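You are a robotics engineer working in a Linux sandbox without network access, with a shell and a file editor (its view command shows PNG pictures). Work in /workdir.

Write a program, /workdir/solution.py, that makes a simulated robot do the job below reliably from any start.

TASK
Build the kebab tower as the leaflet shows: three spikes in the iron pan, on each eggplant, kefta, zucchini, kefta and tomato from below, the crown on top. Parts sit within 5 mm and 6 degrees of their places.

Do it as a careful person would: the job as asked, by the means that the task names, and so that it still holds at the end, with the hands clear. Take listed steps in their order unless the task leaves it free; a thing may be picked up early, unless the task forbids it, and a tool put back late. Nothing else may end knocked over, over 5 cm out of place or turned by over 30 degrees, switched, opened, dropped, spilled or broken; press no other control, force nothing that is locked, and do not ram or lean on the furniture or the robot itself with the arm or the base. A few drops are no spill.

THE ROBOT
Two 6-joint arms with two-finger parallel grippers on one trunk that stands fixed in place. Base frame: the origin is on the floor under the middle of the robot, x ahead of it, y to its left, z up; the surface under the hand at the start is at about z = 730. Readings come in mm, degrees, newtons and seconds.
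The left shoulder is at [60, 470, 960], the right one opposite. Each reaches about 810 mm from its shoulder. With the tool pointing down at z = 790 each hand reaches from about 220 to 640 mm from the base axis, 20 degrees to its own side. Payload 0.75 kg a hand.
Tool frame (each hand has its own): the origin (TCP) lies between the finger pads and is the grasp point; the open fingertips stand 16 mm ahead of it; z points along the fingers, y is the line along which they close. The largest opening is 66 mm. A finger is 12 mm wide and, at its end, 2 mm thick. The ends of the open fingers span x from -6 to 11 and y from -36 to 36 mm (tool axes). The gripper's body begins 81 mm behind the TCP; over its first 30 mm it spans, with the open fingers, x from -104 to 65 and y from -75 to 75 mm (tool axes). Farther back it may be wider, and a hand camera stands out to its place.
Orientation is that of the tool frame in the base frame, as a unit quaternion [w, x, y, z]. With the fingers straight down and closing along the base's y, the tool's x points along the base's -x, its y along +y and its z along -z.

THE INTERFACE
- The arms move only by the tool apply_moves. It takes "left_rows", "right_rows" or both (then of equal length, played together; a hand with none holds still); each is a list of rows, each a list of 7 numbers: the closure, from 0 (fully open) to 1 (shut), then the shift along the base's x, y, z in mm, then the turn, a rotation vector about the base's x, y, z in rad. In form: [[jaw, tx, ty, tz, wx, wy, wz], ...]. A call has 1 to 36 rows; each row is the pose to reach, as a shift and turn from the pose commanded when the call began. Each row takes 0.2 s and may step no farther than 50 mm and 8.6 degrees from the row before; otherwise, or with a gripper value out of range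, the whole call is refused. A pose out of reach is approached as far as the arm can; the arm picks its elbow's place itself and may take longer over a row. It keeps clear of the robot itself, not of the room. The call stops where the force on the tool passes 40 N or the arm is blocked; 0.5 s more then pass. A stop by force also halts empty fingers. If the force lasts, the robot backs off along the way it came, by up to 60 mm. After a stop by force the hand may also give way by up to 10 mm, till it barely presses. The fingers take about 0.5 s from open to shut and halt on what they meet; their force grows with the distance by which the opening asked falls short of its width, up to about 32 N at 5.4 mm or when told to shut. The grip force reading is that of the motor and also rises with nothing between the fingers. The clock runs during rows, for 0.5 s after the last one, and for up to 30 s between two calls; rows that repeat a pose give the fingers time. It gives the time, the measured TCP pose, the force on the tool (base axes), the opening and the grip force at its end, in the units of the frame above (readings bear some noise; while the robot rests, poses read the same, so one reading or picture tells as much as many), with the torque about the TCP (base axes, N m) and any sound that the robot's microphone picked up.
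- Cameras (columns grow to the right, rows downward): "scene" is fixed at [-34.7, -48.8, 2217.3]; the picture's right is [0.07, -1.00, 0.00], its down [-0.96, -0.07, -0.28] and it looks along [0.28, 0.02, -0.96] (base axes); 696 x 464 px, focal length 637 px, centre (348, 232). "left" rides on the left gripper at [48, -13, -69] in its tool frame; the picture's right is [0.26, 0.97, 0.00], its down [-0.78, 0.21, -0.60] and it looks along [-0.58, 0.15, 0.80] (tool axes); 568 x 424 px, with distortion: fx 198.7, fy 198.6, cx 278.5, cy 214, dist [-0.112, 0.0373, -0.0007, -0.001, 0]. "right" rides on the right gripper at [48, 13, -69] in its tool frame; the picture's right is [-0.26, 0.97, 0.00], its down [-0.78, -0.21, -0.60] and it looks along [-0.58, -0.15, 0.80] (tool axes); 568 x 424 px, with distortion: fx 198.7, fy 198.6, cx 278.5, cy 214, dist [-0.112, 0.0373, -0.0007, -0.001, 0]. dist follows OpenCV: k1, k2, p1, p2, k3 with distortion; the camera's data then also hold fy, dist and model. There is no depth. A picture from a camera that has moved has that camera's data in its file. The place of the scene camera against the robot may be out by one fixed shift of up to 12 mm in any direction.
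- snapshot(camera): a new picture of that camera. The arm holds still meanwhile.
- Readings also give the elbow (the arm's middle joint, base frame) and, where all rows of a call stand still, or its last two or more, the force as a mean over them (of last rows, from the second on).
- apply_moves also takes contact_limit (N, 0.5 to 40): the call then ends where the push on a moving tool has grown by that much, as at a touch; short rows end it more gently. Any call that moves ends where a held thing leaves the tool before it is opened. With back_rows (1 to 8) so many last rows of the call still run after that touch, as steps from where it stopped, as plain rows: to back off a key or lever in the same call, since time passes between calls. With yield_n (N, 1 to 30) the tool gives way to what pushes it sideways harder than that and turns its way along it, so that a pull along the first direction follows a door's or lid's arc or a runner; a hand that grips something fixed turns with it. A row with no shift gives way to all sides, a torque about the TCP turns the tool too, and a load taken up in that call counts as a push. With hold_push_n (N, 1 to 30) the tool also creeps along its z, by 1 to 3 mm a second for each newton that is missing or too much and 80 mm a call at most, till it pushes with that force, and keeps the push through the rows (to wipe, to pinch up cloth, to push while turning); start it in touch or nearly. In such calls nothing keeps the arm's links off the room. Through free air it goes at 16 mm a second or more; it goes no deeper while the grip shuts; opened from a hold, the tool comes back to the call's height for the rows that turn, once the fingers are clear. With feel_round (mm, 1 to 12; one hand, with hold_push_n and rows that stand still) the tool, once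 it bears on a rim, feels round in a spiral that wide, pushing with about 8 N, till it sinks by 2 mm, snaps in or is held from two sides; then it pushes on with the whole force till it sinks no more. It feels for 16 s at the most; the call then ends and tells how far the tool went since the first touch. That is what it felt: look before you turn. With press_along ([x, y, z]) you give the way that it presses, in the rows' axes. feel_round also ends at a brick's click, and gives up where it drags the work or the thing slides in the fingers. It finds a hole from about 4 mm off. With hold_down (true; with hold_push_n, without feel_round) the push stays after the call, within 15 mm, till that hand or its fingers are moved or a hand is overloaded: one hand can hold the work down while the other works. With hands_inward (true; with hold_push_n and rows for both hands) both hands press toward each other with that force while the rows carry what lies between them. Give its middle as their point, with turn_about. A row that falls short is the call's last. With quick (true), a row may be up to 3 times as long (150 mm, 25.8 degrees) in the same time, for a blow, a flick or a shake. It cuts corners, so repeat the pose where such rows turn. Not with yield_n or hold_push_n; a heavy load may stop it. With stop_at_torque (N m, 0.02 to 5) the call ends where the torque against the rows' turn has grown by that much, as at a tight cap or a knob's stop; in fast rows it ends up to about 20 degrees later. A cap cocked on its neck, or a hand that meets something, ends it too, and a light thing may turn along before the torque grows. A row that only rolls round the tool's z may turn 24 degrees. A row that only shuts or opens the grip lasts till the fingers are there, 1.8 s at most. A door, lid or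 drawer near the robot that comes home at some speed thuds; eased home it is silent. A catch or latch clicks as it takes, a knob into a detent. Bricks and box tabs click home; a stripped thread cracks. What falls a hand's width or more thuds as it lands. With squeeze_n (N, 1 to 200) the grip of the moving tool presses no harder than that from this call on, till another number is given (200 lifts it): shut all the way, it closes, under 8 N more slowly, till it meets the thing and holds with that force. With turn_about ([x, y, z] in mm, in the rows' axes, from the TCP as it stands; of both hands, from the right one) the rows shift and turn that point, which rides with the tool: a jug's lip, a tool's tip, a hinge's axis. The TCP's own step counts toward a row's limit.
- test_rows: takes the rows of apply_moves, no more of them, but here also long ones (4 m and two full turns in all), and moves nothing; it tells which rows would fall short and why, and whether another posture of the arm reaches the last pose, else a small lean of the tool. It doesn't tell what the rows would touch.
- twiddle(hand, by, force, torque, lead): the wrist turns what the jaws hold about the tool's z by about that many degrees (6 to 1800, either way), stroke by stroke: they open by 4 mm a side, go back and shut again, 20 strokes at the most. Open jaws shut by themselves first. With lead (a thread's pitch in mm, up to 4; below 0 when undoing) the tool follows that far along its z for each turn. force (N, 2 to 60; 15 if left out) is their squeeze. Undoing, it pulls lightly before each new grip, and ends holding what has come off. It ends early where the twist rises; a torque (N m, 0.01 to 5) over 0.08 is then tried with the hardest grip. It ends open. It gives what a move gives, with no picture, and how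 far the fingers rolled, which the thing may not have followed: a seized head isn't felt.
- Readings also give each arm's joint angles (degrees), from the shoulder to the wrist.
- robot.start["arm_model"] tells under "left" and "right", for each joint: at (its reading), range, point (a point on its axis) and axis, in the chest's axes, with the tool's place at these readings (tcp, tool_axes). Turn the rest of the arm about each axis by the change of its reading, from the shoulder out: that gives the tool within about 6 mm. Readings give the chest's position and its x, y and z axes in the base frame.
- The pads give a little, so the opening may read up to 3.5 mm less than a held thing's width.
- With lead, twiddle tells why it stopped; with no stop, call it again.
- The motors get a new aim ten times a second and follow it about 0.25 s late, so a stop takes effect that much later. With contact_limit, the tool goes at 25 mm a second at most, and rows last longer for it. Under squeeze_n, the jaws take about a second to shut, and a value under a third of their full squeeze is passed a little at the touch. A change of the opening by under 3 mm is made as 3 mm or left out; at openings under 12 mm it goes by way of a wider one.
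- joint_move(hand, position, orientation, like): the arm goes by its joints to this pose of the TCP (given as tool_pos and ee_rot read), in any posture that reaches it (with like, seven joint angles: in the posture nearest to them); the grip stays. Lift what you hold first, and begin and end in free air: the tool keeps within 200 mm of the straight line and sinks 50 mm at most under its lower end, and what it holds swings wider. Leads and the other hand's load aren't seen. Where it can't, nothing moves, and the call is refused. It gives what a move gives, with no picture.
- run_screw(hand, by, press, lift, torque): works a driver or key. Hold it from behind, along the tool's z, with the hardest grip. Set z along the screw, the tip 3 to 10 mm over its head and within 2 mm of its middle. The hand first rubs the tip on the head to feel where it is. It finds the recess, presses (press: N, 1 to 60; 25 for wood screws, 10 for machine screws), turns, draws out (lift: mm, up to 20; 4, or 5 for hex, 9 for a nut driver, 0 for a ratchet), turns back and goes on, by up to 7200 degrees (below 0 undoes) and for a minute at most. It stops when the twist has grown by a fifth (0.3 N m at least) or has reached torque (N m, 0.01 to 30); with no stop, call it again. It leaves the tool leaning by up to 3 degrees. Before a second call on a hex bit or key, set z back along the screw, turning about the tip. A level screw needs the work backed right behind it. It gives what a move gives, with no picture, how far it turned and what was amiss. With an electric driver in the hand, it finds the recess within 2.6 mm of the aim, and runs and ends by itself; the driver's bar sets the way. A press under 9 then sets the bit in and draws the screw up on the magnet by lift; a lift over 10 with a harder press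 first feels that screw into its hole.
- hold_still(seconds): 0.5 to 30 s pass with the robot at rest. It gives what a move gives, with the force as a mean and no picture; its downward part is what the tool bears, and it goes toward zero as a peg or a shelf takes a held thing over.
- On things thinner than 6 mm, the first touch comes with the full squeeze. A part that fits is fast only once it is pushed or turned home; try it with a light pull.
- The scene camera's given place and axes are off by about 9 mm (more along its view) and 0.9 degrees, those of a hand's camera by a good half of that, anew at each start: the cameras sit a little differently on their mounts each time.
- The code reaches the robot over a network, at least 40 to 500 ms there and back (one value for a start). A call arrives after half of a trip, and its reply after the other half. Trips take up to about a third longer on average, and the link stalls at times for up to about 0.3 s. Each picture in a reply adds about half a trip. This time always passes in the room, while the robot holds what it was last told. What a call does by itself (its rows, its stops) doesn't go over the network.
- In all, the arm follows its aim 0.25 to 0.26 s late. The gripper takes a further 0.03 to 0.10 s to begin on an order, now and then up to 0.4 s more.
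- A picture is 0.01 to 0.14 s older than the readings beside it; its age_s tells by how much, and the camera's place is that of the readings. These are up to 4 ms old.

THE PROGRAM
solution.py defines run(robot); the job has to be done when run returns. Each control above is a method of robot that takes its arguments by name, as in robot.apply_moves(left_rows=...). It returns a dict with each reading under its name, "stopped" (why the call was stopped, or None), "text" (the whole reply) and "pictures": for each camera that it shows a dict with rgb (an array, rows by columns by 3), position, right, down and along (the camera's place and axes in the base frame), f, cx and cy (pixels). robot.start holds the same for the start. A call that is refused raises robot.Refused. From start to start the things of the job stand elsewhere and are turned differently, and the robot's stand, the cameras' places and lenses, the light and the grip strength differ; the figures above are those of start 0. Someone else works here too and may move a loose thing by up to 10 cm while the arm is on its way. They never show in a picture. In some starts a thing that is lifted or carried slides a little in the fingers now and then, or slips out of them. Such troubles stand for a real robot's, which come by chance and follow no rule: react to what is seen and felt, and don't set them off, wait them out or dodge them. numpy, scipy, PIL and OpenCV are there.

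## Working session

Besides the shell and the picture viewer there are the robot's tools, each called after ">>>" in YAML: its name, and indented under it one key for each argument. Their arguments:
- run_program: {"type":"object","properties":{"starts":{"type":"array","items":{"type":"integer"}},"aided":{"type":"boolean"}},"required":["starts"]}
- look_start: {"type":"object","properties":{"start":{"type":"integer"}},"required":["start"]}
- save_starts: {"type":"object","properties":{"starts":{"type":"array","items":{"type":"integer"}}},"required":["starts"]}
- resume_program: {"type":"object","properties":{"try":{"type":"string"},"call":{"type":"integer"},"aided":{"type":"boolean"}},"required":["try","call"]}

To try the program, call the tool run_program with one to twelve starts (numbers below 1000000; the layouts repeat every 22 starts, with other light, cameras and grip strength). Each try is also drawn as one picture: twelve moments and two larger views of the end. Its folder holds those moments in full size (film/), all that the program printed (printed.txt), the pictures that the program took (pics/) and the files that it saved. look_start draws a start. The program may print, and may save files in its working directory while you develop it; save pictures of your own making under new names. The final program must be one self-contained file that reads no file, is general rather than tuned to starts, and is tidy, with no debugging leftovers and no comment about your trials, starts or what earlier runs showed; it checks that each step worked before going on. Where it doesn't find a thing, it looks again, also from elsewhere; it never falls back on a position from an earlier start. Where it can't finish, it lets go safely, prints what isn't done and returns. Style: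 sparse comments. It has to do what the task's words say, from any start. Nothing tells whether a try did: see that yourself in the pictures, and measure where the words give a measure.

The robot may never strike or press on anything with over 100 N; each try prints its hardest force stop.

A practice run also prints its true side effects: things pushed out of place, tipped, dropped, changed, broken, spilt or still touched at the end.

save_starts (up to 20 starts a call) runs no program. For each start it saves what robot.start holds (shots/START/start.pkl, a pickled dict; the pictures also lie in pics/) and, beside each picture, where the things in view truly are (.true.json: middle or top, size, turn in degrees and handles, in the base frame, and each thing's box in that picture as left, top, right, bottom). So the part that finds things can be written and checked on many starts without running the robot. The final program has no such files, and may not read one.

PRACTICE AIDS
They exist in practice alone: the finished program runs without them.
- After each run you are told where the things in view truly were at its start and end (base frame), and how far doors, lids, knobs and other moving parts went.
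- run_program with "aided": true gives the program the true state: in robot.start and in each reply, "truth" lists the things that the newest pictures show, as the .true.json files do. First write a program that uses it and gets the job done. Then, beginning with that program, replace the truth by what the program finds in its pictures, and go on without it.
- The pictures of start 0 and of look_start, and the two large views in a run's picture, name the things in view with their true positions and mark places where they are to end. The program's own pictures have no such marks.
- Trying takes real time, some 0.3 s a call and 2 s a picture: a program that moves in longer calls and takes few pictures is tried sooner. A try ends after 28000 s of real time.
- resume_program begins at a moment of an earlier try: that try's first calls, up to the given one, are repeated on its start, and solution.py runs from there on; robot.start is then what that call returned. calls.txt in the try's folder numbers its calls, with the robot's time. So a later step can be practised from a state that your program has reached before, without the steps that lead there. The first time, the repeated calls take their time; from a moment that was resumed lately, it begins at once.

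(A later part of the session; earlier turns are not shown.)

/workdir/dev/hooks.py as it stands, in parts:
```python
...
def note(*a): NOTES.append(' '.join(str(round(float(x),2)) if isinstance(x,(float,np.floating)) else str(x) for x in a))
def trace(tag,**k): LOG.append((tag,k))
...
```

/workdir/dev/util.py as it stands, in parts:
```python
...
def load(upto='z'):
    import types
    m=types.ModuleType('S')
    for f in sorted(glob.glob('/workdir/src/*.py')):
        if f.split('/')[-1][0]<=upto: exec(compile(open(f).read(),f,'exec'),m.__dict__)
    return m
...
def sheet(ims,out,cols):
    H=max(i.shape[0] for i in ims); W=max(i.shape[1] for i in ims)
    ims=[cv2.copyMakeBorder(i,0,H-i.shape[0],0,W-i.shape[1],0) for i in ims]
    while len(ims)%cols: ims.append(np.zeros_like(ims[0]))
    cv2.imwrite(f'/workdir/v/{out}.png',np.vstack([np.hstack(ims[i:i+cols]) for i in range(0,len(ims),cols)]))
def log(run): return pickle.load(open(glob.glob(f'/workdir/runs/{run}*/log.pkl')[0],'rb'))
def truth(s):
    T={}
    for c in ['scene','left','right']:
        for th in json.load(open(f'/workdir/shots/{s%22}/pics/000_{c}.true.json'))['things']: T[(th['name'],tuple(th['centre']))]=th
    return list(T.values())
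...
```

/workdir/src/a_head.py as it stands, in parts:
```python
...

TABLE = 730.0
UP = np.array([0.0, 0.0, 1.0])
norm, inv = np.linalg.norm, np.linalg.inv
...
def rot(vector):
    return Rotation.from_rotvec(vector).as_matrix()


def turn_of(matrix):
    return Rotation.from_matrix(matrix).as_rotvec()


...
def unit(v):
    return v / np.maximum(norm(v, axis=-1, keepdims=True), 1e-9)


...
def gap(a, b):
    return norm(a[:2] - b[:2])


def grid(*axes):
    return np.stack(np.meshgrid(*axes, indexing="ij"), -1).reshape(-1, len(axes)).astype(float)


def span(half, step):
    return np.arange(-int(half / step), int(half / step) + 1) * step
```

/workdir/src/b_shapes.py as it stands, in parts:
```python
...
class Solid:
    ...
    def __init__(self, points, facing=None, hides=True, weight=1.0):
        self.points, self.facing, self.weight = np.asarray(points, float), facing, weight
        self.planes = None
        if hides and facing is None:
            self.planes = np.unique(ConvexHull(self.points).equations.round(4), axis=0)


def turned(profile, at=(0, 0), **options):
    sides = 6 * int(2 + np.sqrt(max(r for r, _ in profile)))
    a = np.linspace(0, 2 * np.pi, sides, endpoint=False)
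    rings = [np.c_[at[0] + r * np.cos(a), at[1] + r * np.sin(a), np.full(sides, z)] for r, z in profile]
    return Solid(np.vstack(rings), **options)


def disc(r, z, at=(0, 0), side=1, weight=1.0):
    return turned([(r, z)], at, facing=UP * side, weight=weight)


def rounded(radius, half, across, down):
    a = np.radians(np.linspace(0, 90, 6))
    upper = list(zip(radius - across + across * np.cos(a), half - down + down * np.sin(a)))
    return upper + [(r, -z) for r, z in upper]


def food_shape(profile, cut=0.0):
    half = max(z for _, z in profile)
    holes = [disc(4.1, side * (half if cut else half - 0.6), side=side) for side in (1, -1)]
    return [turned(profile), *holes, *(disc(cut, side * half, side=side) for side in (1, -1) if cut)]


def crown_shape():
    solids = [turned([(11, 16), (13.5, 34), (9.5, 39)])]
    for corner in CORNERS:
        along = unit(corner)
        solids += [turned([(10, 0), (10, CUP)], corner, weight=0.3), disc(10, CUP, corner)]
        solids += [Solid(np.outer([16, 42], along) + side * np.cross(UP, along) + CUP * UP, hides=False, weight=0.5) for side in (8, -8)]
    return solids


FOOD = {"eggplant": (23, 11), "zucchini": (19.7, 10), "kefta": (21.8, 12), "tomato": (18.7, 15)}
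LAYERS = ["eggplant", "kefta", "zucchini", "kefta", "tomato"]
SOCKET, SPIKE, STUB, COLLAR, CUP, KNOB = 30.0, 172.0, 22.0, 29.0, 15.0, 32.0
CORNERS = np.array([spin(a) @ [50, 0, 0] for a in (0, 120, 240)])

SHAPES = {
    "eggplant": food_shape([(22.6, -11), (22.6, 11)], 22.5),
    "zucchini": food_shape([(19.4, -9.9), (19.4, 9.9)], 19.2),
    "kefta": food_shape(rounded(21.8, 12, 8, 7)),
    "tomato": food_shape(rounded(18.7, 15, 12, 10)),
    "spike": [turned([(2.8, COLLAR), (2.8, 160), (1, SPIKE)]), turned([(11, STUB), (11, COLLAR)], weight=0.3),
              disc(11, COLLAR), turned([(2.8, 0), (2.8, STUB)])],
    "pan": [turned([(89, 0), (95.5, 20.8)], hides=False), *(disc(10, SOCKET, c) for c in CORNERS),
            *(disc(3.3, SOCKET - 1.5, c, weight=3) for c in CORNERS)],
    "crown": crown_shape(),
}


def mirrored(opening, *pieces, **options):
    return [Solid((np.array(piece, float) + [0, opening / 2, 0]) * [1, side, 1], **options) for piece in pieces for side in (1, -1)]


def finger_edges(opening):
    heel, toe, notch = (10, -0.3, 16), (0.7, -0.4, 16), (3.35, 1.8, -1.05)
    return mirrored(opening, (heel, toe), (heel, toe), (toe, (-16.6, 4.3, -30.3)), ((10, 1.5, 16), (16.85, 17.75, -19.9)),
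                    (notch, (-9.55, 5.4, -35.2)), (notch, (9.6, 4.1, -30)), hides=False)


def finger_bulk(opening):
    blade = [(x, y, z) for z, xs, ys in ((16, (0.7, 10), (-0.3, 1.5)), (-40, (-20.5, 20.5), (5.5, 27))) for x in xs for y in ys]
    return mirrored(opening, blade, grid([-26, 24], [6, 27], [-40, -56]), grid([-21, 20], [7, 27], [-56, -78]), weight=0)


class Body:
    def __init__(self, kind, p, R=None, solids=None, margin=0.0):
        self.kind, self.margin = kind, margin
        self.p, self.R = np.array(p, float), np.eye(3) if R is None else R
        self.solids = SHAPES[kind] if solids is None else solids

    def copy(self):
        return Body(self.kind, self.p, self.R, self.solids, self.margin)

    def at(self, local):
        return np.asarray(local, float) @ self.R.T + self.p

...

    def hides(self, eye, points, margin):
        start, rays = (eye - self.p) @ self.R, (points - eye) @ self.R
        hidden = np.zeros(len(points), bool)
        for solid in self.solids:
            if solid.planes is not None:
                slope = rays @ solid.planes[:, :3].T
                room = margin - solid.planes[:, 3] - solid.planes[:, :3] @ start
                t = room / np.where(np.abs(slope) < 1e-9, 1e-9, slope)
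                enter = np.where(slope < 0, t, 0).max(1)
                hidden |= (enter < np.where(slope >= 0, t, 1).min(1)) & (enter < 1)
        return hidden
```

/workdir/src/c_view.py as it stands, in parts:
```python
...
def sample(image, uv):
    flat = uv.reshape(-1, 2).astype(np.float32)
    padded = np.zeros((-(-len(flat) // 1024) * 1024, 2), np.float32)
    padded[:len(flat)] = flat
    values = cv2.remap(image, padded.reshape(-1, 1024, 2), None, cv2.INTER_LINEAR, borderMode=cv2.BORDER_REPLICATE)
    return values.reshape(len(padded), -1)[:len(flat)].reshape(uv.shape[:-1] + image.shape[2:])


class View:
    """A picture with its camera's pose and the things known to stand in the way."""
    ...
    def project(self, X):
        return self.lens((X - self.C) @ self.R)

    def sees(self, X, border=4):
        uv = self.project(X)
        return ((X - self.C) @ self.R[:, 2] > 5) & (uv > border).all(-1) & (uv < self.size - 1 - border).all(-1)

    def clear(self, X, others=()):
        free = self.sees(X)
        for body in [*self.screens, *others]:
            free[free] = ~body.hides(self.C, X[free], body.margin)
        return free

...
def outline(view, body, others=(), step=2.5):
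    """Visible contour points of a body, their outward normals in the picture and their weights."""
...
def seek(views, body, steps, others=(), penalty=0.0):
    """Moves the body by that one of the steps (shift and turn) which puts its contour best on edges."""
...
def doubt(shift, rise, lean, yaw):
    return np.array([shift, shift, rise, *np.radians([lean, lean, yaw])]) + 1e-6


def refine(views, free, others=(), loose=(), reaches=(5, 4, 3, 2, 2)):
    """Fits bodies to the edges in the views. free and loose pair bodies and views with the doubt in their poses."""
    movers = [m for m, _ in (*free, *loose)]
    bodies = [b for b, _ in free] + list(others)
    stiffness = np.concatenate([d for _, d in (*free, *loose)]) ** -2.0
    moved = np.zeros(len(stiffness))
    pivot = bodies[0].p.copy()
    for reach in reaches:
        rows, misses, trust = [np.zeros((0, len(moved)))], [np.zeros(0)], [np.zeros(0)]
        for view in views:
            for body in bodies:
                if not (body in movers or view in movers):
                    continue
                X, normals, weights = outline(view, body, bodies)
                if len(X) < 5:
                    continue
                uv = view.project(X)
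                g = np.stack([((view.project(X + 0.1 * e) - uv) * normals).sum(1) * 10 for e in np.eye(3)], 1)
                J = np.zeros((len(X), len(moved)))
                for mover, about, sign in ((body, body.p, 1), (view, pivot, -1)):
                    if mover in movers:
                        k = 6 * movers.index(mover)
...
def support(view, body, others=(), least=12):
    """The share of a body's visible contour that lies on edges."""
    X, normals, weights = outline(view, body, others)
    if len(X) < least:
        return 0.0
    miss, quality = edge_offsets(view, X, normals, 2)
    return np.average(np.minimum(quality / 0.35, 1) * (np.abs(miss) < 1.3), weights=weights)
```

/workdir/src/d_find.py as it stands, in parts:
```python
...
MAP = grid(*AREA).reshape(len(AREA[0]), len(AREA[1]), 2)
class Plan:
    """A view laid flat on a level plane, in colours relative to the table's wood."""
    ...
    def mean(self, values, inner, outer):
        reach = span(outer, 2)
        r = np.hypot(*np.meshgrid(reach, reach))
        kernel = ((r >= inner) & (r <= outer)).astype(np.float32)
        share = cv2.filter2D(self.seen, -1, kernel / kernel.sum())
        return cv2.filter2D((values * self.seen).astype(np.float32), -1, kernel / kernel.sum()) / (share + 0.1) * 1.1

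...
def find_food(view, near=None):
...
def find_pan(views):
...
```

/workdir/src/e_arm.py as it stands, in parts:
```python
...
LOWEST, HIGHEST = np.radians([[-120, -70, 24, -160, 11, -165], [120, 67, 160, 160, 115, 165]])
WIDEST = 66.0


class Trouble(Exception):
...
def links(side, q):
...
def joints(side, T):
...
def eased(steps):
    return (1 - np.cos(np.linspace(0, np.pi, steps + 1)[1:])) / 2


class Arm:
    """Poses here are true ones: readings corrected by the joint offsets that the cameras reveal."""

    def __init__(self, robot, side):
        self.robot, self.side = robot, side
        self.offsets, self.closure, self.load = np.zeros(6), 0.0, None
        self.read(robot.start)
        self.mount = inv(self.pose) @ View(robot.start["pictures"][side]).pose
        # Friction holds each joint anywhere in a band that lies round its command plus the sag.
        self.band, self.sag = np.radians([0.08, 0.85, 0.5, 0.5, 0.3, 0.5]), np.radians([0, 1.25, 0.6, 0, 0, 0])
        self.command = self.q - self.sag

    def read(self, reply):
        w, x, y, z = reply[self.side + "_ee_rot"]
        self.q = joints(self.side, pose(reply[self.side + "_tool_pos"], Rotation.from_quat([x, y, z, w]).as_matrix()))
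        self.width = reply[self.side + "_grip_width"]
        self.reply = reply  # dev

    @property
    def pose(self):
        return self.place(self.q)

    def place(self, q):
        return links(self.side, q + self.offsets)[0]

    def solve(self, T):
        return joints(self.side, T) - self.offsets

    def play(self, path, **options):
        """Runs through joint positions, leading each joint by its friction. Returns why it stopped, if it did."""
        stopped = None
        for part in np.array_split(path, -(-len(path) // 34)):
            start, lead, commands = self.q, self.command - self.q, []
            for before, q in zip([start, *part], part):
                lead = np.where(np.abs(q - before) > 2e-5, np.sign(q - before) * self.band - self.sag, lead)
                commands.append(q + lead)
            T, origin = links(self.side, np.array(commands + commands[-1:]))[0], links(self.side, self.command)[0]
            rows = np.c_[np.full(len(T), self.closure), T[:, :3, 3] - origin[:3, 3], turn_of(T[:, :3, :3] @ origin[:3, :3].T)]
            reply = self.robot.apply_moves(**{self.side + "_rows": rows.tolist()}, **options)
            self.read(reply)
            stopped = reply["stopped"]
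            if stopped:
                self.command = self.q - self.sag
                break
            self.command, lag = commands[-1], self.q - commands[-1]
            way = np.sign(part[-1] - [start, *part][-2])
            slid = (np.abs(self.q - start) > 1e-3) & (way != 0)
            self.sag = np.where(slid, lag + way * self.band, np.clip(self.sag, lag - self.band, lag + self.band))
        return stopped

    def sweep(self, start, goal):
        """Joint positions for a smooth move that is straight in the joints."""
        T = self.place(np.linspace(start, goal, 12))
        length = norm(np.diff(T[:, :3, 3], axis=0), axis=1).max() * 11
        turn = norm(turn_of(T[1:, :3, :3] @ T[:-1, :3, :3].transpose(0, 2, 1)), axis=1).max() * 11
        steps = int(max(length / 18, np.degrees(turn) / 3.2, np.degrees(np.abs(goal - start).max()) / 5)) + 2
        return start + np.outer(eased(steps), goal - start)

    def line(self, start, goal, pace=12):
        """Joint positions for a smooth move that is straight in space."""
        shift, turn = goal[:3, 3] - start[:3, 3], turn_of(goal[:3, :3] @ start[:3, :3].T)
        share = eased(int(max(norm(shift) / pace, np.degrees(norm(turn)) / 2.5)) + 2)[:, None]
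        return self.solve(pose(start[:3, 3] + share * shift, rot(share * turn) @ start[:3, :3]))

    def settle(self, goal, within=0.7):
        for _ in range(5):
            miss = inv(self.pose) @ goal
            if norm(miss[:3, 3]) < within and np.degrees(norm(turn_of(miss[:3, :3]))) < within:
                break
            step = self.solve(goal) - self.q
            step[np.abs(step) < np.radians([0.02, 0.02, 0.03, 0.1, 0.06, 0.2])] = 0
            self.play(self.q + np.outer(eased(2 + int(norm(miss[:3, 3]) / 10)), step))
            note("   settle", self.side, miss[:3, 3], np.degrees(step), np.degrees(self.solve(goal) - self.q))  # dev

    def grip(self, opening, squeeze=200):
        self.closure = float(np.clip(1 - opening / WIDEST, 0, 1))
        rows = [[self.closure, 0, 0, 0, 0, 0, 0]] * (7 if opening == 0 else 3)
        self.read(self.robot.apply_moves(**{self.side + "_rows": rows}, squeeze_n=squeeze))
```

```bash
cd /workdir && python3 - <<'E'
import re
p='src/b_shapes.py'; s=open(p).read()
s=s.replace('''solids = [turned([(11, 16), (13.5, 34), (9.5, 39)])]''','''solids = [turned([(12, 16), (13.7, 32), (11.5, 37)])]''')
s=s.replace('''turned([(10, 0), (10, CUP)], corner, weight=0.3), disc(10, CUP, corner)]''','''turned([(10.3, 0), (10.3, CUP)], corner, weight=0.3), disc(10.3, CUP, corner)]''')
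s=s.replace("for side in (8, -8)]","for side in (8.4, -8.4)]")
s=s.replace('''holes = [disc(4.1, side * (half if cut else half - 0.6), side=side) for side in (1, -1)]''','''holes = [disc(4.05, side * (half - dimple), side=side) for side in (1, -1)]''')
s=s.replace("def food_shape(profile, cut=0.0):","def food_shape(profile, cut=0.0, dimple=0.0):")
a=s.index('SHAPES = {'); b=s.index('def mirrored')
s=s[:a]+'''SHAPES = {
    "eggplant": food_shape([(22.5, -11), (22.5, 11)], cut=22.4),
    "zucchini": food_shape([(19.45, -9.9), (19.45, 9.9)], cut=19.3),
    "kefta": food_shape(rounded(21.7, 12, 7.9, 7.1), dimple=0.7),
    "tomato": food_shape(rounded(18.5, 15, 11.8, 9.4), dimple=1.3),
    "spike": [turned([(2.65, COLLAR), (2.65, 158), (1.1, SPIKE)]), turned([(11, STUB), (11, COLLAR)], weight=0.3),
              disc(11, COLLAR), turned([(2.65, 0), (2.65, STUB)])],
    "pan": [turned([(88.6, 0), (95.4, 21.3)], hides=False), *(disc(11.6, SOCKET, c) for c in CORNERS),
            *(disc(3.05, SOCKET - 1.3, c, weight=3) for c in CORNERS)],
    "crown": crown_shape(),
}
# Radius, bottom and top of the cylinders that a hand has to keep clear of.
BULK = {kind: [(radius, -half, half)] for kind, (radius, half) in FOOD.items()}
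BULK.update(spike=[(3, 0, SPIKE), (11, STUB, COLLAR)], pan=[(96, 0, 22), (62, 0, SOCKET)], crown=[(61, 0, CUP), (14, 0, 37)],
            rack=[(32, 0, 26)], column=[(100, -400, 40)])


'''+s[b:]
s=s.replace('''    def hides(self, eye''','''    def distance(self, X):
        Y = (X - self.p) @ self.R
        r, least = np.hypot(Y[..., 0], Y[..., 1]), np.inf
        for radius, bottom, top in BULK[self.kind]:
            out, over = r - radius, np.maximum(bottom - Y[..., 2], Y[..., 2] - top)
            least = np.minimum(least, np.where((out > 0) & (over > 0), np.hypot(out, over), np.maximum(out, over)))
        return least

    def hides(self, eye''')
s=s.replace("self.solids = SHAPES[kind] if solids is None else solids","self.solids = SHAPES.get(kind, []) if solids is None else solids")
s=s.replace('''FOOD = {"eggplant": (23, 11), "zucchini": (19.7, 10), "kefta": (21.8, 12), "tomato": (18.7, 15)}''','''FOOD = {"eggplant": (23, 11), "zucchini": (19.7, 10), "kefta": (21.8, 12), "tomato": (18.7, 15)}''')
open(p,'w').write(s)

p='src/e_arm.py'; s=open(p).read()
a=s.index('class Arm:')
s=s[:a]+'''class Arm:
    """Poses here are true ones: readings corrected by the errors that the cameras reveal."""

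    def __init__(self, robot, side):
        self.robot, self.side = robot, side
        self.offsets, self.tool = np.zeros(6), np.eye(4)
        self.closure, self.load, self.hold = 0.0, None, None
        self.read(robot.start)
        self.mount = inv(self.pose) @ View(robot.start["pictures"][side]).pose
        self.command, self.synced, self.droop = self.q - self.sag(self.q), False, np.zeros(6)

    def read(self, reply):
        w, x, y, z = reply[self.side + "_ee_rot"]
        self.q = joints(self.side, pose(reply[self.side + "_tool_pos"], Rotation.from_quat([x, y, z, w]).as_matrix()))
        self.width, self.angles = reply[self.side + "_grip_width"], reply[self.side + "_joint angles"]
        self.reply = reply  # dev
        if self.load:
            self.load.pose = self.pose @ self.hold

    @property
    def pose(self):
        return self.place(self.q)

    def place(self, q):
        return links(self.side, q + self.offsets)[0] @ self.tool

    def solve(self, T):
        return joints(self.side, T @ inv(self.tool)) - self.offsets

    def look(self):
        reply = self.robot.snapshot(camera=self.side)
        self.read(reply)
        view = View(reply["pictures"][self.side])
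        view.arm, view.q, view.width = self, self.q, self.width
        trace("view", side=self.side, pic=reply["pictures"][self.side], q=self.q, width=self.width, pose=self.pose @ self.mount, hand=self.pose)  # dev
        return self.set_up(view)

    def set_up(self, view):
        T = self.place(view.q)
        view.pose, view.screens = T @ self.mount, [Body("hand", T[:3, 3], T[:3, :3], finger_bulk(view.width), 1.5)]
        return view

    def sag(self, q):
        return np.radians([0, 1.15, 0.55, 0, 0.12, 0])

    def sync(self):
        """Gives the arm an absolute aim, since rows count from an aim that no reading tells."""
        self.command = self.q - self.sag(self.q)
        T = links(self.side, self.command)[0]
        x, y, z, w = Rotation.from_matrix(T[:3, :3]).as_quat()
        try:
            self.read(self.robot.joint_move(hand=self.side, position=T[:3, 3].tolist(), orientation=[w, x, y, z], like=list(self.angles)))
            self.synced = True
        except self.robot.Refused:
            note("sync refused")  # dev
            pass

    def play(self, path, **options):
        """Runs through joint positions, leading each joint by its friction. Returns why it stopped, if it did."""
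        for part in np.array_split(path, -(-len(path) // 34)):
            lead, commands = self.command - self.q + self.sag(self.q) + self.droop, []
            ways = np.diff([self.q, *part], axis=0)
            for way, q in zip(ways, part):
                lead = np.where(np.abs(way) > 2e-5, np.sign(way) * FRICTION, lead)
                commands.append(q + lead - self.sag(q) - self.droop)
            T, origin = links(self.side, np.array(commands + commands[-1:]))[0], links(self.side, self.command)[0]
            rows = np.c_[np.full(len(T), self.closure), T[:, :3, 3] - origin[:3, 3], turn_of(T[:, :3, :3] @ origin[:3, :3].T)]
            reply = self.robot.apply_moves(**{self.side + "_rows": rows.tolist()}, **options)
            self.read(reply)
            trace("play", side=self.side, q=self.q, goal=part[-1], command=commands[-1], way=ways[-3:].sum(0), total=ways.sum(0), droop=self.droop.copy(), text=reply["text"], load=self.load and self.load.kind)  # dev
            if reply["stopped"]:
                note("STOPPED", self.side, reply["stopped"], reply["text"])  # dev
                self.command, self.synced = self.q + lead - self.sag(self.q) - self.droop, False
                return reply["stopped"]
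            self.command = commands[-1]
            slid = (np.abs(ways[-1]) > 2e-5) & (np.abs(ways.sum(0)) > FRICTION / 4)
            self.droop += slid * [0.2, 0.5, 0.5, 0.2, 0.2, 0.2] * np.clip(self.q - part[-1], -0.01, 0.01)

    def sweep(self, start, goal):
        """Joint positions for a smooth move that is straight in the joints."""
        T = self.place(np.linspace(start, goal, 12))
        length = norm(np.diff(T[:, :3, 3], axis=0), axis=1).max() * 11
        turn = norm(turn_of(T[1:, :3, :3] @ T[:-1, :3, :3].transpose(0, 2, 1)), axis=1).max() * 11
        steps = int(max(length / 18, np.degrees(turn) / 3.2, np.degrees(np.abs(goal - start).max()) / 5)) + 2
        return start + np.outer(eased(steps), goal - start)

    def glide(self, goal, pace=10, **options):
        """Moves along a straight line in space."""
        start = self.pose
        shift, turn = goal[:3, 3] - start[:3, 3], turn_of(goal[:3, :3] @ start[:3, :3].T)
        share = eased(int(max(norm(shift) / pace, np.degrees(norm(turn)) / 2.5)) + 2)[:, None]
        return self.play(self.solve(pose(start[:3, 3] + share * shift, rot(share * turn) @ start[:3, :3])), **options)

    def settle(self, goal, within=1.0):
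        for _ in range(4):
            miss = inv(self.pose) @ goal
            if norm(miss[:3, 3]) < within and np.degrees(norm(turn_of(miss[:3, :3]))) < within:
                break
            step = self.solve(goal) - self.q
            step[np.abs(step) < np.radians([0.02, 0.02, 0.03, 0.15, 0.1, 0.3])] = 0
            self.play(self.q + np.outer(eased(2 + int(norm(miss[:3, 3]) / 10)), step))
            note("   settle", self.side, miss[:3, 3], "->", (inv(self.pose) @ goal)[:3, 3])  # dev

    def grip(self, opening, squeeze=200):
        self.closure = float(np.clip(1 - opening / WIDEST, 0, 1))
        rows = [[self.closure, 0, 0, 0, 0, 0, 0]] * (7 if opening == 0 else 3)
        self.read(self.robot.apply_moves(**{self.side + "_rows": rows}, squeeze_n=squeeze))
'''
s=s.replace("WIDEST = 66.0\n","FRICTION = np.radians([0.13, 0.88, 0.38, 0.2, 0.15, 0.15])\nWIDEST = 66.0\n")
s=s.replace('''self.command, self.synced, self.droop = self.q - self.sag(self.q), False, np.zeros(6)''','''self.command, self.droop, self.synced = self.q - self.sag(self.q), np.zeros(6), False''')
open(p,'w').write(s)
E
cat > src/f_calib.py <<'E'
# ---------------------------------------------------------------- calibration

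USUAL_ERRORS = np.array([0, 0, 0, 0, 0, 0, -0.8, -0.3, -1.9, 0, -0.46, 0])
ERROR_SPREAD = np.array([1.5, 1, 1, 3, 1.2, 2.5, 1, 1, 1, 0.3, 0.3, 0.3])


def fit_mount(arm, views):
    """Places the camera on the hand by the fingers that it sees."""
    for view in views:
        view.pose, view.screens = arm.mount, []
    fingers = Body("fingers", np.zeros(3), solids=finger_edges(views[0].width))
    seek(views[::2], fingers, grid(span(18, 1.5), span(12, 1), span(22, 2), [0], [0], [0]))
    refine(views, [(fingers, doubt(5, 5, 0.3, 0.3))])
    arm.mount = inv(fingers.pose) @ arm.mount


def calibrate(arms, views):
    """Fits the arms' errors so that all views agree on where things lie. Returns the food that they agree on."""
    def apply(x):
        for arm, errors in zip(arms, USUAL_ERRORS + ERROR_SPREAD * x[:24].reshape(2, 12)):
            arm.offsets, arm.tool = np.radians(errors[:6]), pose(errors[6:9], rot(np.radians(errors[9:])))
        return np.array([view.arm.place(view.q) @ view.arm.mount for view in views])

    def ground(x):
        T = apply(x)[seen_in]
        way = (T[:, :3, :3] @ rays[..., None])[..., 0]
        return T[:, :3, 3] + way * ((level - T[:, 2, 3]) / np.minimum(way[:, 2], -0.1))[:, None]

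    def misses(x):
        T, marks = apply(x)[seen_in], x[24:].reshape(-1, 3)
        off = unit(((marks[label] - T[:, :3, 3])[:, None] @ T[:, :3, :3])[:, 0]) - rays
        return np.r_[350 * off[label >= 0].ravel(), x[:24], (marks[:, 2] - level[first]) / np.where(kinds[first] == "pan", 1, 4)]

    x = np.zeros(24)
    for spreads in ((45, 30, 20, 12, 8), (8,)):
        apply(x)
        sightings = []
        for k, view in enumerate(views):
            pan = find_pan([view.arm.set_up(view)])
            sightings += [(k, food.kind, food.p, FOOD[food.kind][1] + 3) for food in find_food(view)]
            sightings += [(k, "pan", pan.at([0, 0, 20]), 20)] if pan else []
        if len(sightings) < 20:
            raise Trouble("the cameras show too little of the table")
        seen_in, kinds, places, level = map(np.array, zip(*sightings))
        rays, level = np.array([unit((p - views[k].C) @ views[k].R) for k, p in zip(seen_in, places)]), level + TABLE
        far = np.array([max(1, norm(p - views[k].C) / 300) ** 2 for k, p in zip(seen_in, places)])
        i, j = np.nonzero((kinds[:, None] == kinds) & (seen_in[:, None] < seen_in))
        for spread in np.repeat(spreads, 2):
            scale = np.hypot(far[i], far[j])[:, None] * spread
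            X = ground(x)
            weight = np.exp(-((X[i] - X[j]) ** 2).sum(1, keepdims=True) / np.minimum(scale, 50) ** 2) / scale
            x = least_squares(lambda x: np.r_[(weight * np.subtract(*ground(x)[[i, j]])).ravel() * 3, x], x[:24], max_nfev=6).x
        X, label, first = ground(x), np.full(len(kinds), -1), []
        for k in np.argsort(far):
            group = (label < 0) & (kinds == kinds[k]) & (norm(X - X[k], axis=1) < np.minimum(10 + 8 * far, 35))
            if label[k] < 0 and group.sum() > 1:
                label[group] = len(first)
                first.append(k)
        fit = least_squares(misses, np.r_[x, X[first].ravel()], loss="soft_l1", max_nfev=25)
        x = fit.x[:24]
        note("calibration", len(sightings), "sightings", (label >= 0).sum(), "used", len(first), "marks", np.median(np.abs(fit.fun[:-24 - len(first)])))  # dev
    apply(x)
    for view in views:
        view.arm.set_up(view)
    note("errors", USUAL_ERRORS + ERROR_SPREAD * x.reshape(2, 12))  # dev
    return [Body(kinds[k], p) for k, p in zip(first, fit.x[24:].reshape(-1, 3)) if kinds[k] in FOOD]
E
cat > dev/t11.py <<'E'
from util import *
S=load(); import dev.hooks as H
KN={'egg':'eggplant','zuc':'zucchini','kef':'kefta','sma':'tomato'}
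def setup(run):
    L=log(run)
    class R: start=L[0][1]['start']
    arms=[S.Arm(R,s) for s in S.SHOULDERS]; V=[]
    for t,x in L:
        if t=='cal':
            v=S.View(x['pic']); v.arm=arms[x['cam']=='right']; v.q=x['q']; v.width=x['width']; V.append(v)
    return arms,V
if __name__=='__main__':
  for s in (0,1,2,4):
    arms,V=setup(f'007_start{s}'); t0=time.time()
    for a in arms: S.fit_mount(a,[v for v in V if v.arm is a])
    t1=time.time(); F=S.calibrate(arms,V); print(s,'time',t1-t0,time.time()-t1); print('\n'.join(H.NOTES)); H.NOTES.clear()
    T=[(KN[t['name'][:3]],np.array(t['centre']),t['tilt']) for t in truth(s) if t['name'][:3] in KN]
    for f in F:
        c=[t for t in T if t[0]==f.kind and S.gap(t[1],f.p)<30]
        print('  ',f.kind,f.p,*((f.p-c[0][1],c[0][2]) if c else ()))
E
cd dev && python3 t11.py
```

```text
0 time 2.860623836517334 9.0208261013031
calibration 91 sightings 91 used 16 marks 0.19
calibration 91 sightings 91 used 16 marks 0.18
errors [[-0.    0.37 -0.81  0.24  0.49 -3.65 -0.68  0.09 -1.08  0.18 -0.5  -0.03]
 [-0.61  0.2  -0.63  0.86  0.6  -1.04 -0.85  0.53 -0.4  -0.15 -0.41 -0.01]]
   eggplant [305.29 396.36 744.03] [ 2.29  0.36 -1.97] 13
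   eggplant [368.3  246.53 750.13] [ 3.3  -0.47  1.13] 0
   tomato [284.95 223.19 746.01]
   eggplant [322.86 109.29 741.89] [ 2.86 -0.71  0.89] 0
   zucchini [280.66  25.08 740.14] [2.66 0.08 0.14] 0
   kefta [ 344.19 -337.92  749.02] [ 2.19  0.08 -0.98] 0
   kefta [ 353.76 -449.27  742.96] [ 1.76 -0.27  0.96] 0
   kefta [ 271.53 -270.61  742.74] [2.53 0.39 0.74] 0
   zucchini [482.3  328.11 748.8 ] [3.3  0.11 0.8 ] 0
   tomato [480.84 190.63 754.12]
   kefta [ 295.62 -132.07  746.86] [ 2.62 -0.07  0.86] 20
   kefta [336.52 -46.91 742.82] [3.52 0.09 0.82] 0
   kefta [ 475.28 -424.24  742.27] [ 2.28 -1.24  0.27] 0
   tomato [484.54 269.91 754.18]
   zucchini [638.62 354.96 741.58] [ 3.62 -0.04  1.58] 0
1 time 2.8409945964813232 8.98631477355957
calibration 79 sightings 78 used 15 marks 0.19
calibration 83 sightings 81 used 15 marks 0.15
errors [[-1.16  0.37 -0.33  2.4  -0.78  1.81 -0.85 -0.5  -1.17  0.11 -0.41  0.02]
 [-0.41  0.04  0.28  0.14  0.34 -4.12 -1.22  0.29 -1.74 -0.14 -0.4  -0.03]]
   eggplant [367.48 237.24 748.49] [ 1.48 -0.76 -0.51] 0
   tomato [454.62 240.12 752.88]
   zucchini [271.42 238.22 740.84] [1.42 0.22 0.84] 0
   kefta [293.01   1.94 742.54] [ 0.01 -0.06  0.54] 0
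   zucchini [323.11  86.75 740.12] [ 0.11 -0.25  0.12] 0
   kefta [ 361.01 -461.08  742.4 ] [-2.99 -1.08  0.4 ] 0
   tomato [531.64 408.99 745.39]
   kefta [ 426.79 -314.44  749.46] [-2.21 -1.44 -0.54] 0
   kefta [321.19 -68.06 742.53] [-0.81 -1.06  0.53] 0
   kefta [ 461.63 -441.97  742.32] [-3.37 -1.97  0.32] 0
   eggplant [537.25 260.58 748.72] [ 1.25 -2.42 -0.28] 0
   zucchini [683.4  307.87 739.67] [ 1.4  -3.13 -0.33] 0
   kefta [ 708.32 -240.73  740.81] [-2.68 -2.73 -1.19] 0
   tomato [613.83 -65.57 746.79]
2 time 2.5434939861297607 9.512793064117432
calibration 88 sightings 87 used 15 marks 0.18
calibration 89 sightings 87 used 14 marks 0.19
errors [[-0.3   0.35 -0.4   2.03  0.53  3.35 -0.93 -0.05 -1.51  0.09 -0.34  0.03]
 [ 0.33  0.69 -1.27 -0.61  0.23 -1.61 -0.93 -0.06 -0.54 -0.25 -0.49 -0.02]]
   eggplant [328.31 176.39 742.11] [2.31 2.39 1.11] 0
   kefta [329.22  73.52 742.36] [2.22 2.52 0.36] 0
   kefta [ 401.81 -382.69  745.48] [ 5.81  1.31 -0.52] 16
   kefta [ 302.26 -271.17  747.95] [ 5.26  1.83 -0.05] 25
   kefta [ 270.64 -181.85  742.33] [3.64 2.15 0.33] 0
   kefta [ 487.59 -368.4   747.23] [6.59 1.6  0.23] 23
   eggplant [421.44 226.13 749.07] [1.44 3.13 0.07] 0
   eggplant [332.98 -18.53 741.35] [2.98 2.47 0.35] 0
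   tomato [547.46 143.38 746.7 ]
   zucchini [498.68 273.39 748.28] [1.68 4.39 0.28] 0
   kefta [ 488.28 -268.5   747.05] [4.28 2.5  0.05] 24
   zucchini [473.01 443.45 740.51] [0.01 3.45 0.51] 0
   zucchini [638.13 101.9  740.11] [3.13 3.9  0.11] 0
4 time 2.8382508754730225 9.517207860946655
calibration 99 sightings 98 used 16 marks 0.16
calibration 101 sightings 100 used 16 marks 0.13
errors [[-0.71 -0.27  0.71  1.51 -1.47  0.43 -0.99  0.05 -1.44  0.   -0.4   0.01]
 [ 0.27  0.19 -0.3  -0.54  0.05  0.13 -0.98  0.5  -1.33 -0.1  -0.3   0.  ]]
   zucchini [338.54 430.65 740.89] [ 0.54 -0.35  0.89] 0
   eggplant [398.02 289.43 750.26] [1.02 0.43 1.26] 0
   eggplant [292.   129.51 743.94] [ 0.    0.51 -0.06] 9
   kefta [342.26  44.42 742.29] [0.26 0.42 0.29] 0
   zucchini [276.52 251.39 740.12] [0.52 1.39 0.12] 0
   eggplant [438.16 191.22 749.45] [0.16 1.22 0.45] 0
   kefta [ 275.85 -299.89  743.19] [-0.15  0.11  1.19] 0
   kefta [ 530.84 -357.85  742.87] [-0.16  0.15  0.87] 0
   kefta [325.75 -49.93 742.41] [-0.25  0.07  0.41] 0
   zucchini [443.33 397.48 744.12] [ 0.33  0.48 -0.88] 16
   tomato [616.9  360.57 745.55]
   tomato [591.13 171.68 745.29]
   tomato [556.39 265.79 753.22]
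   kefta [ 636.66 -186.04  742.52] [-0.34 -0.04  0.52] 0
   kefta [ 663.33 -298.61  742.58] [-0.67  0.39  0.58] 0
```

```bash
cd /workdir && python3 - <<'E'
p='src/c_view.py'; s=open(p).read()
s=s.replace('''    bodies = [b for b, _ in free] + list(others)
''','''    bodies = [b for b, _ in free]
    others = bodies + [other for other in others if other not in bodies]
''')
s=s.replace('''                if not (body in movers or view in movers):
                    continue
                X, normals, weights = outline(view, body, bodies)''','''                X, normals, weights = outline(view, body, others)''')
s=s.replace('''        start, rays = (eye - self.p) @ self.R, (points - eye) @ self.R
''','')
open(p,'w').write(s)
p='src/b_shapes.py'; s=open(p).read()
s=s.replace('''        for solid in self.solids:
            if solid.planes is not None:
                slope = rays @ solid.planes[:, :3].T
                room = margin - solid.planes[:, 3] - solid.planes[:, :3] @ start
                t = room / np.where(np.abs(slope) < 1e-9, 1e-9, slope)
                enter = np.where(slope < 0, t, 0).max(1)
                hidden |= (enter < np.where(slope >= 0, t, 1).min(1)) & (enter < 1)
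        return hidden''','''        for solid in self.solids:
            if solid.planes is not None:
                near = norm(np.cross(unit(rays), solid.middle - start), axis=1) < solid.reach + margin
                slope = rays[near] @ solid.planes[:, :3].T
                room = margin - solid.planes[:, 3] - solid.planes[:, :3] @ start
                t = room / np.where(np.abs(slope) < 1e-9, 1e-9, slope)
                enter = np.where(slope < 0, t, 0).max(1)
                hidden[near] |= (enter < np.where(slope >= 0, t, 1).min(1)) & (enter < 1)
        return hidden''')
s=s.replace('''        self.planes = None
''','''        self.middle, self.planes = self.points.mean(0), None
        self.reach = norm(self.points - self.middle, axis=1).max()
''')
open(p,'w').write(s)
p='src/d_find.py'; s=open(p).read()
s+='''

def find_boards(views):
    """The height of the ground at each point of the map."""
    plans = [Plan(view, BOARD) for view in views]
    weights = [plan.seen * np.minimum(1, (300 / norm(plan.X - view.C, axis=-1)) ** 4) for plan, view in zip(plans, views)]
    raised = np.zeros(MAP.shape[:2], np.uint8)
    for mark in (lambda p: (p.red < -0.08) & (p.yellow < -0.2) & (p.yellow > -0.5) & (p.light > -0.1), lambda p: (p.red < -0.3) & (p.yellow < -0.52)):
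        share = sum(w * mark(plan) for w, plan in zip(weights, plans)) / (sum(weights) + 0.02)
        patches, count = ndimage.label(ndimage.binary_opening((share > 0.5) & (MAP[..., 0] < 690), iterations=3))
        if count:
            largest = patches == np.bincount(patches.ravel())[1:].argmax() + 1
            cv2.fillConvexPoly(raised, cv2.boxPoints(cv2.minAreaRect(cv2.findNonZero(largest.astype(np.uint8)))).round().astype(int), 1)
    return TABLE + BOARD * raised
'''
open(p,'w').write(s)
p='src/a_head.py'; s=open(p).read()
s=s.replace("TABLE = 730.0","TABLE, BOARD = 730.0, 8.0")
open(p,'w').write(s)
E
cat > dev/t12.py <<'E'
from t11 import *
ims=[]
for s in (0,1,2,4):
    arms,V=setup(f'007_start{s}')
    for a in arms: S.fit_mount(a,[v for v in V if v.arm is a])
    t0=time.time(); F=S.calibrate(arms,V); t1=time.time(); G=S.find_boards(V); print(t1-t0,time.time()-t1)
    P=[S.Plan(v,8) for v in V]; W=[p.seen*np.minimum(1,(300/S.norm(p.X-v.C,axis=-1))**4) for p,v in zip(P,V)]
    im=sum(w[...,None]*S.sample(v.rgb.astype(np.float32),v.project(p.X)) for p,v,w in zip(P,V,W))/(sum(W)[...,None]+1e-3)
    im=im.astype(np.uint8)[...,::-1].copy(); m=(G>731).astype(np.uint8); im[(m-cv2.erode(m,None))>0]=(0,0,255)
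    ims.append(cv2.resize(im[::-1,::-1],None,fx=1.5,fy=1.5))
sheet(ims,'a',2)
E
cd dev && python3 t12.py
```

```text
9.499211549758911 0.5258350372314453
9.579448223114014 0.43319010734558105
9.930434226989746 0.4637410640716553
10.011462926864624 0.44225001335144043
```

View /workdir/v/a.png

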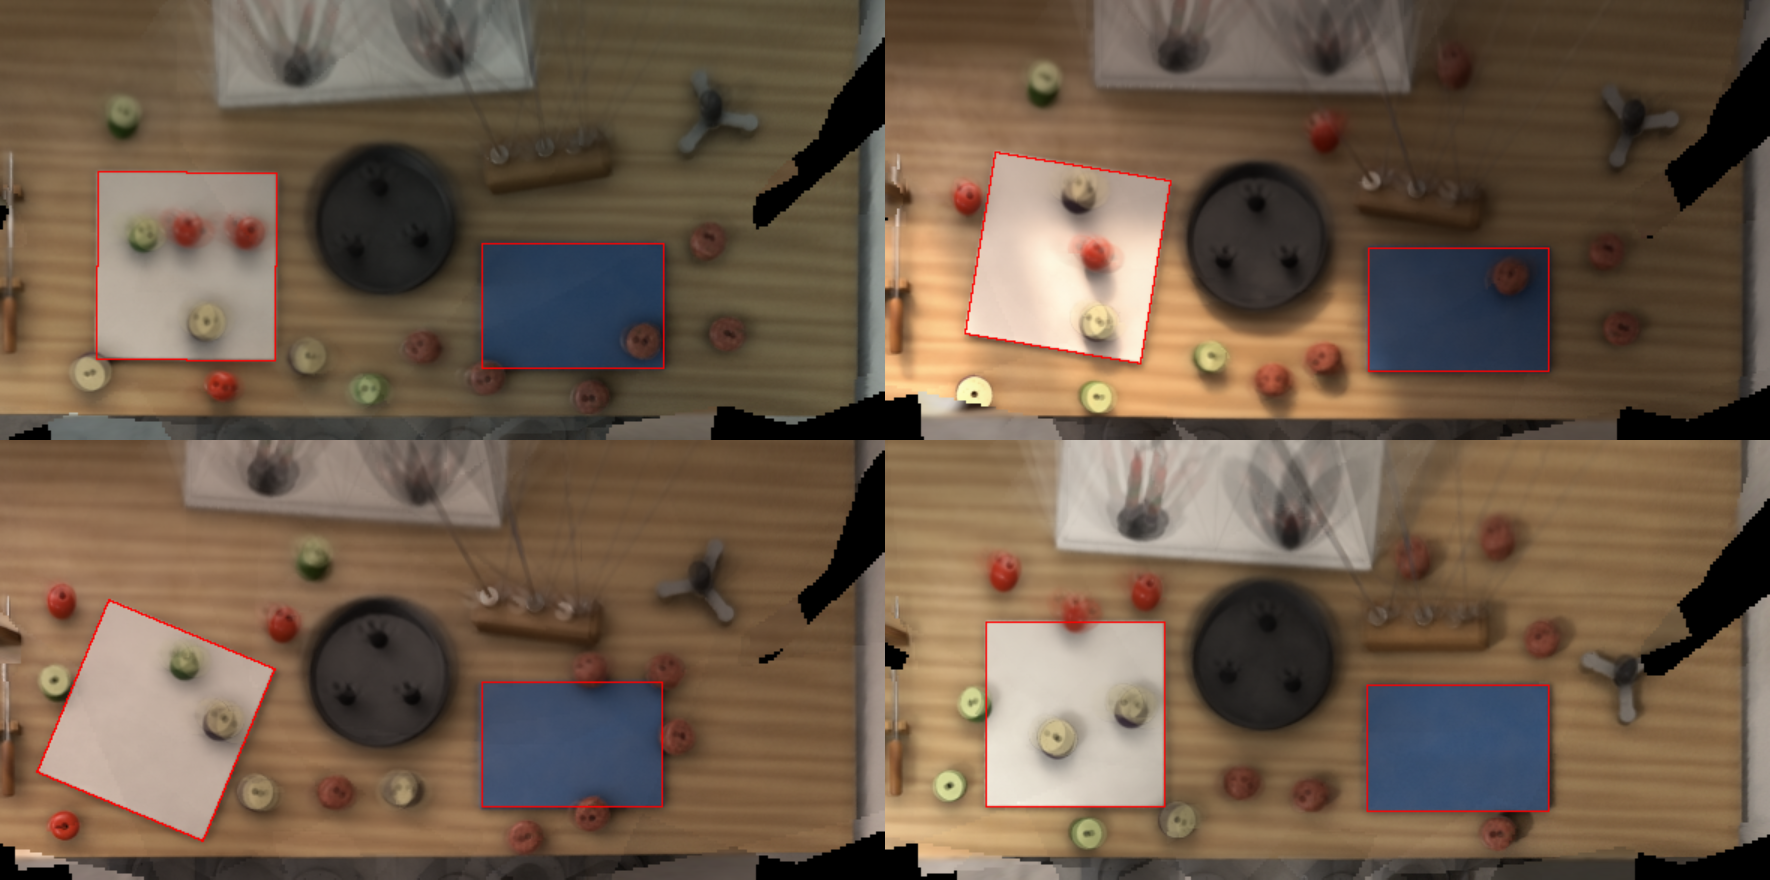

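```bash
cd /workdir/dev && cat > t13.py <<'E'
from util import *
S=load(); ims=[]
for s in range(20):
    st=pickle.load(open(f'/workdir/shots/{s}/start.pkl','rb')); v=S.View(st['pictures']['scene'])
    X=S.grid(np.arange(950,150,-4.),np.arange(760,-760,-4.),[730]).reshape(200,380,3)
    im=S.sample(v.rgb,v.project(X))[...,::-1].copy(); im=(255*(im/255.)**.6).astype(np.uint8)
    cv2.line(im,(65,0),(65,200),(0,0,255),1); cv2.putText(im,str(s),(4,14),0,.5,(0,255,255),1); ims.append(im)
sheet(ims,'a',4)
E
python3 t13.py
```

```text
(no output)
```

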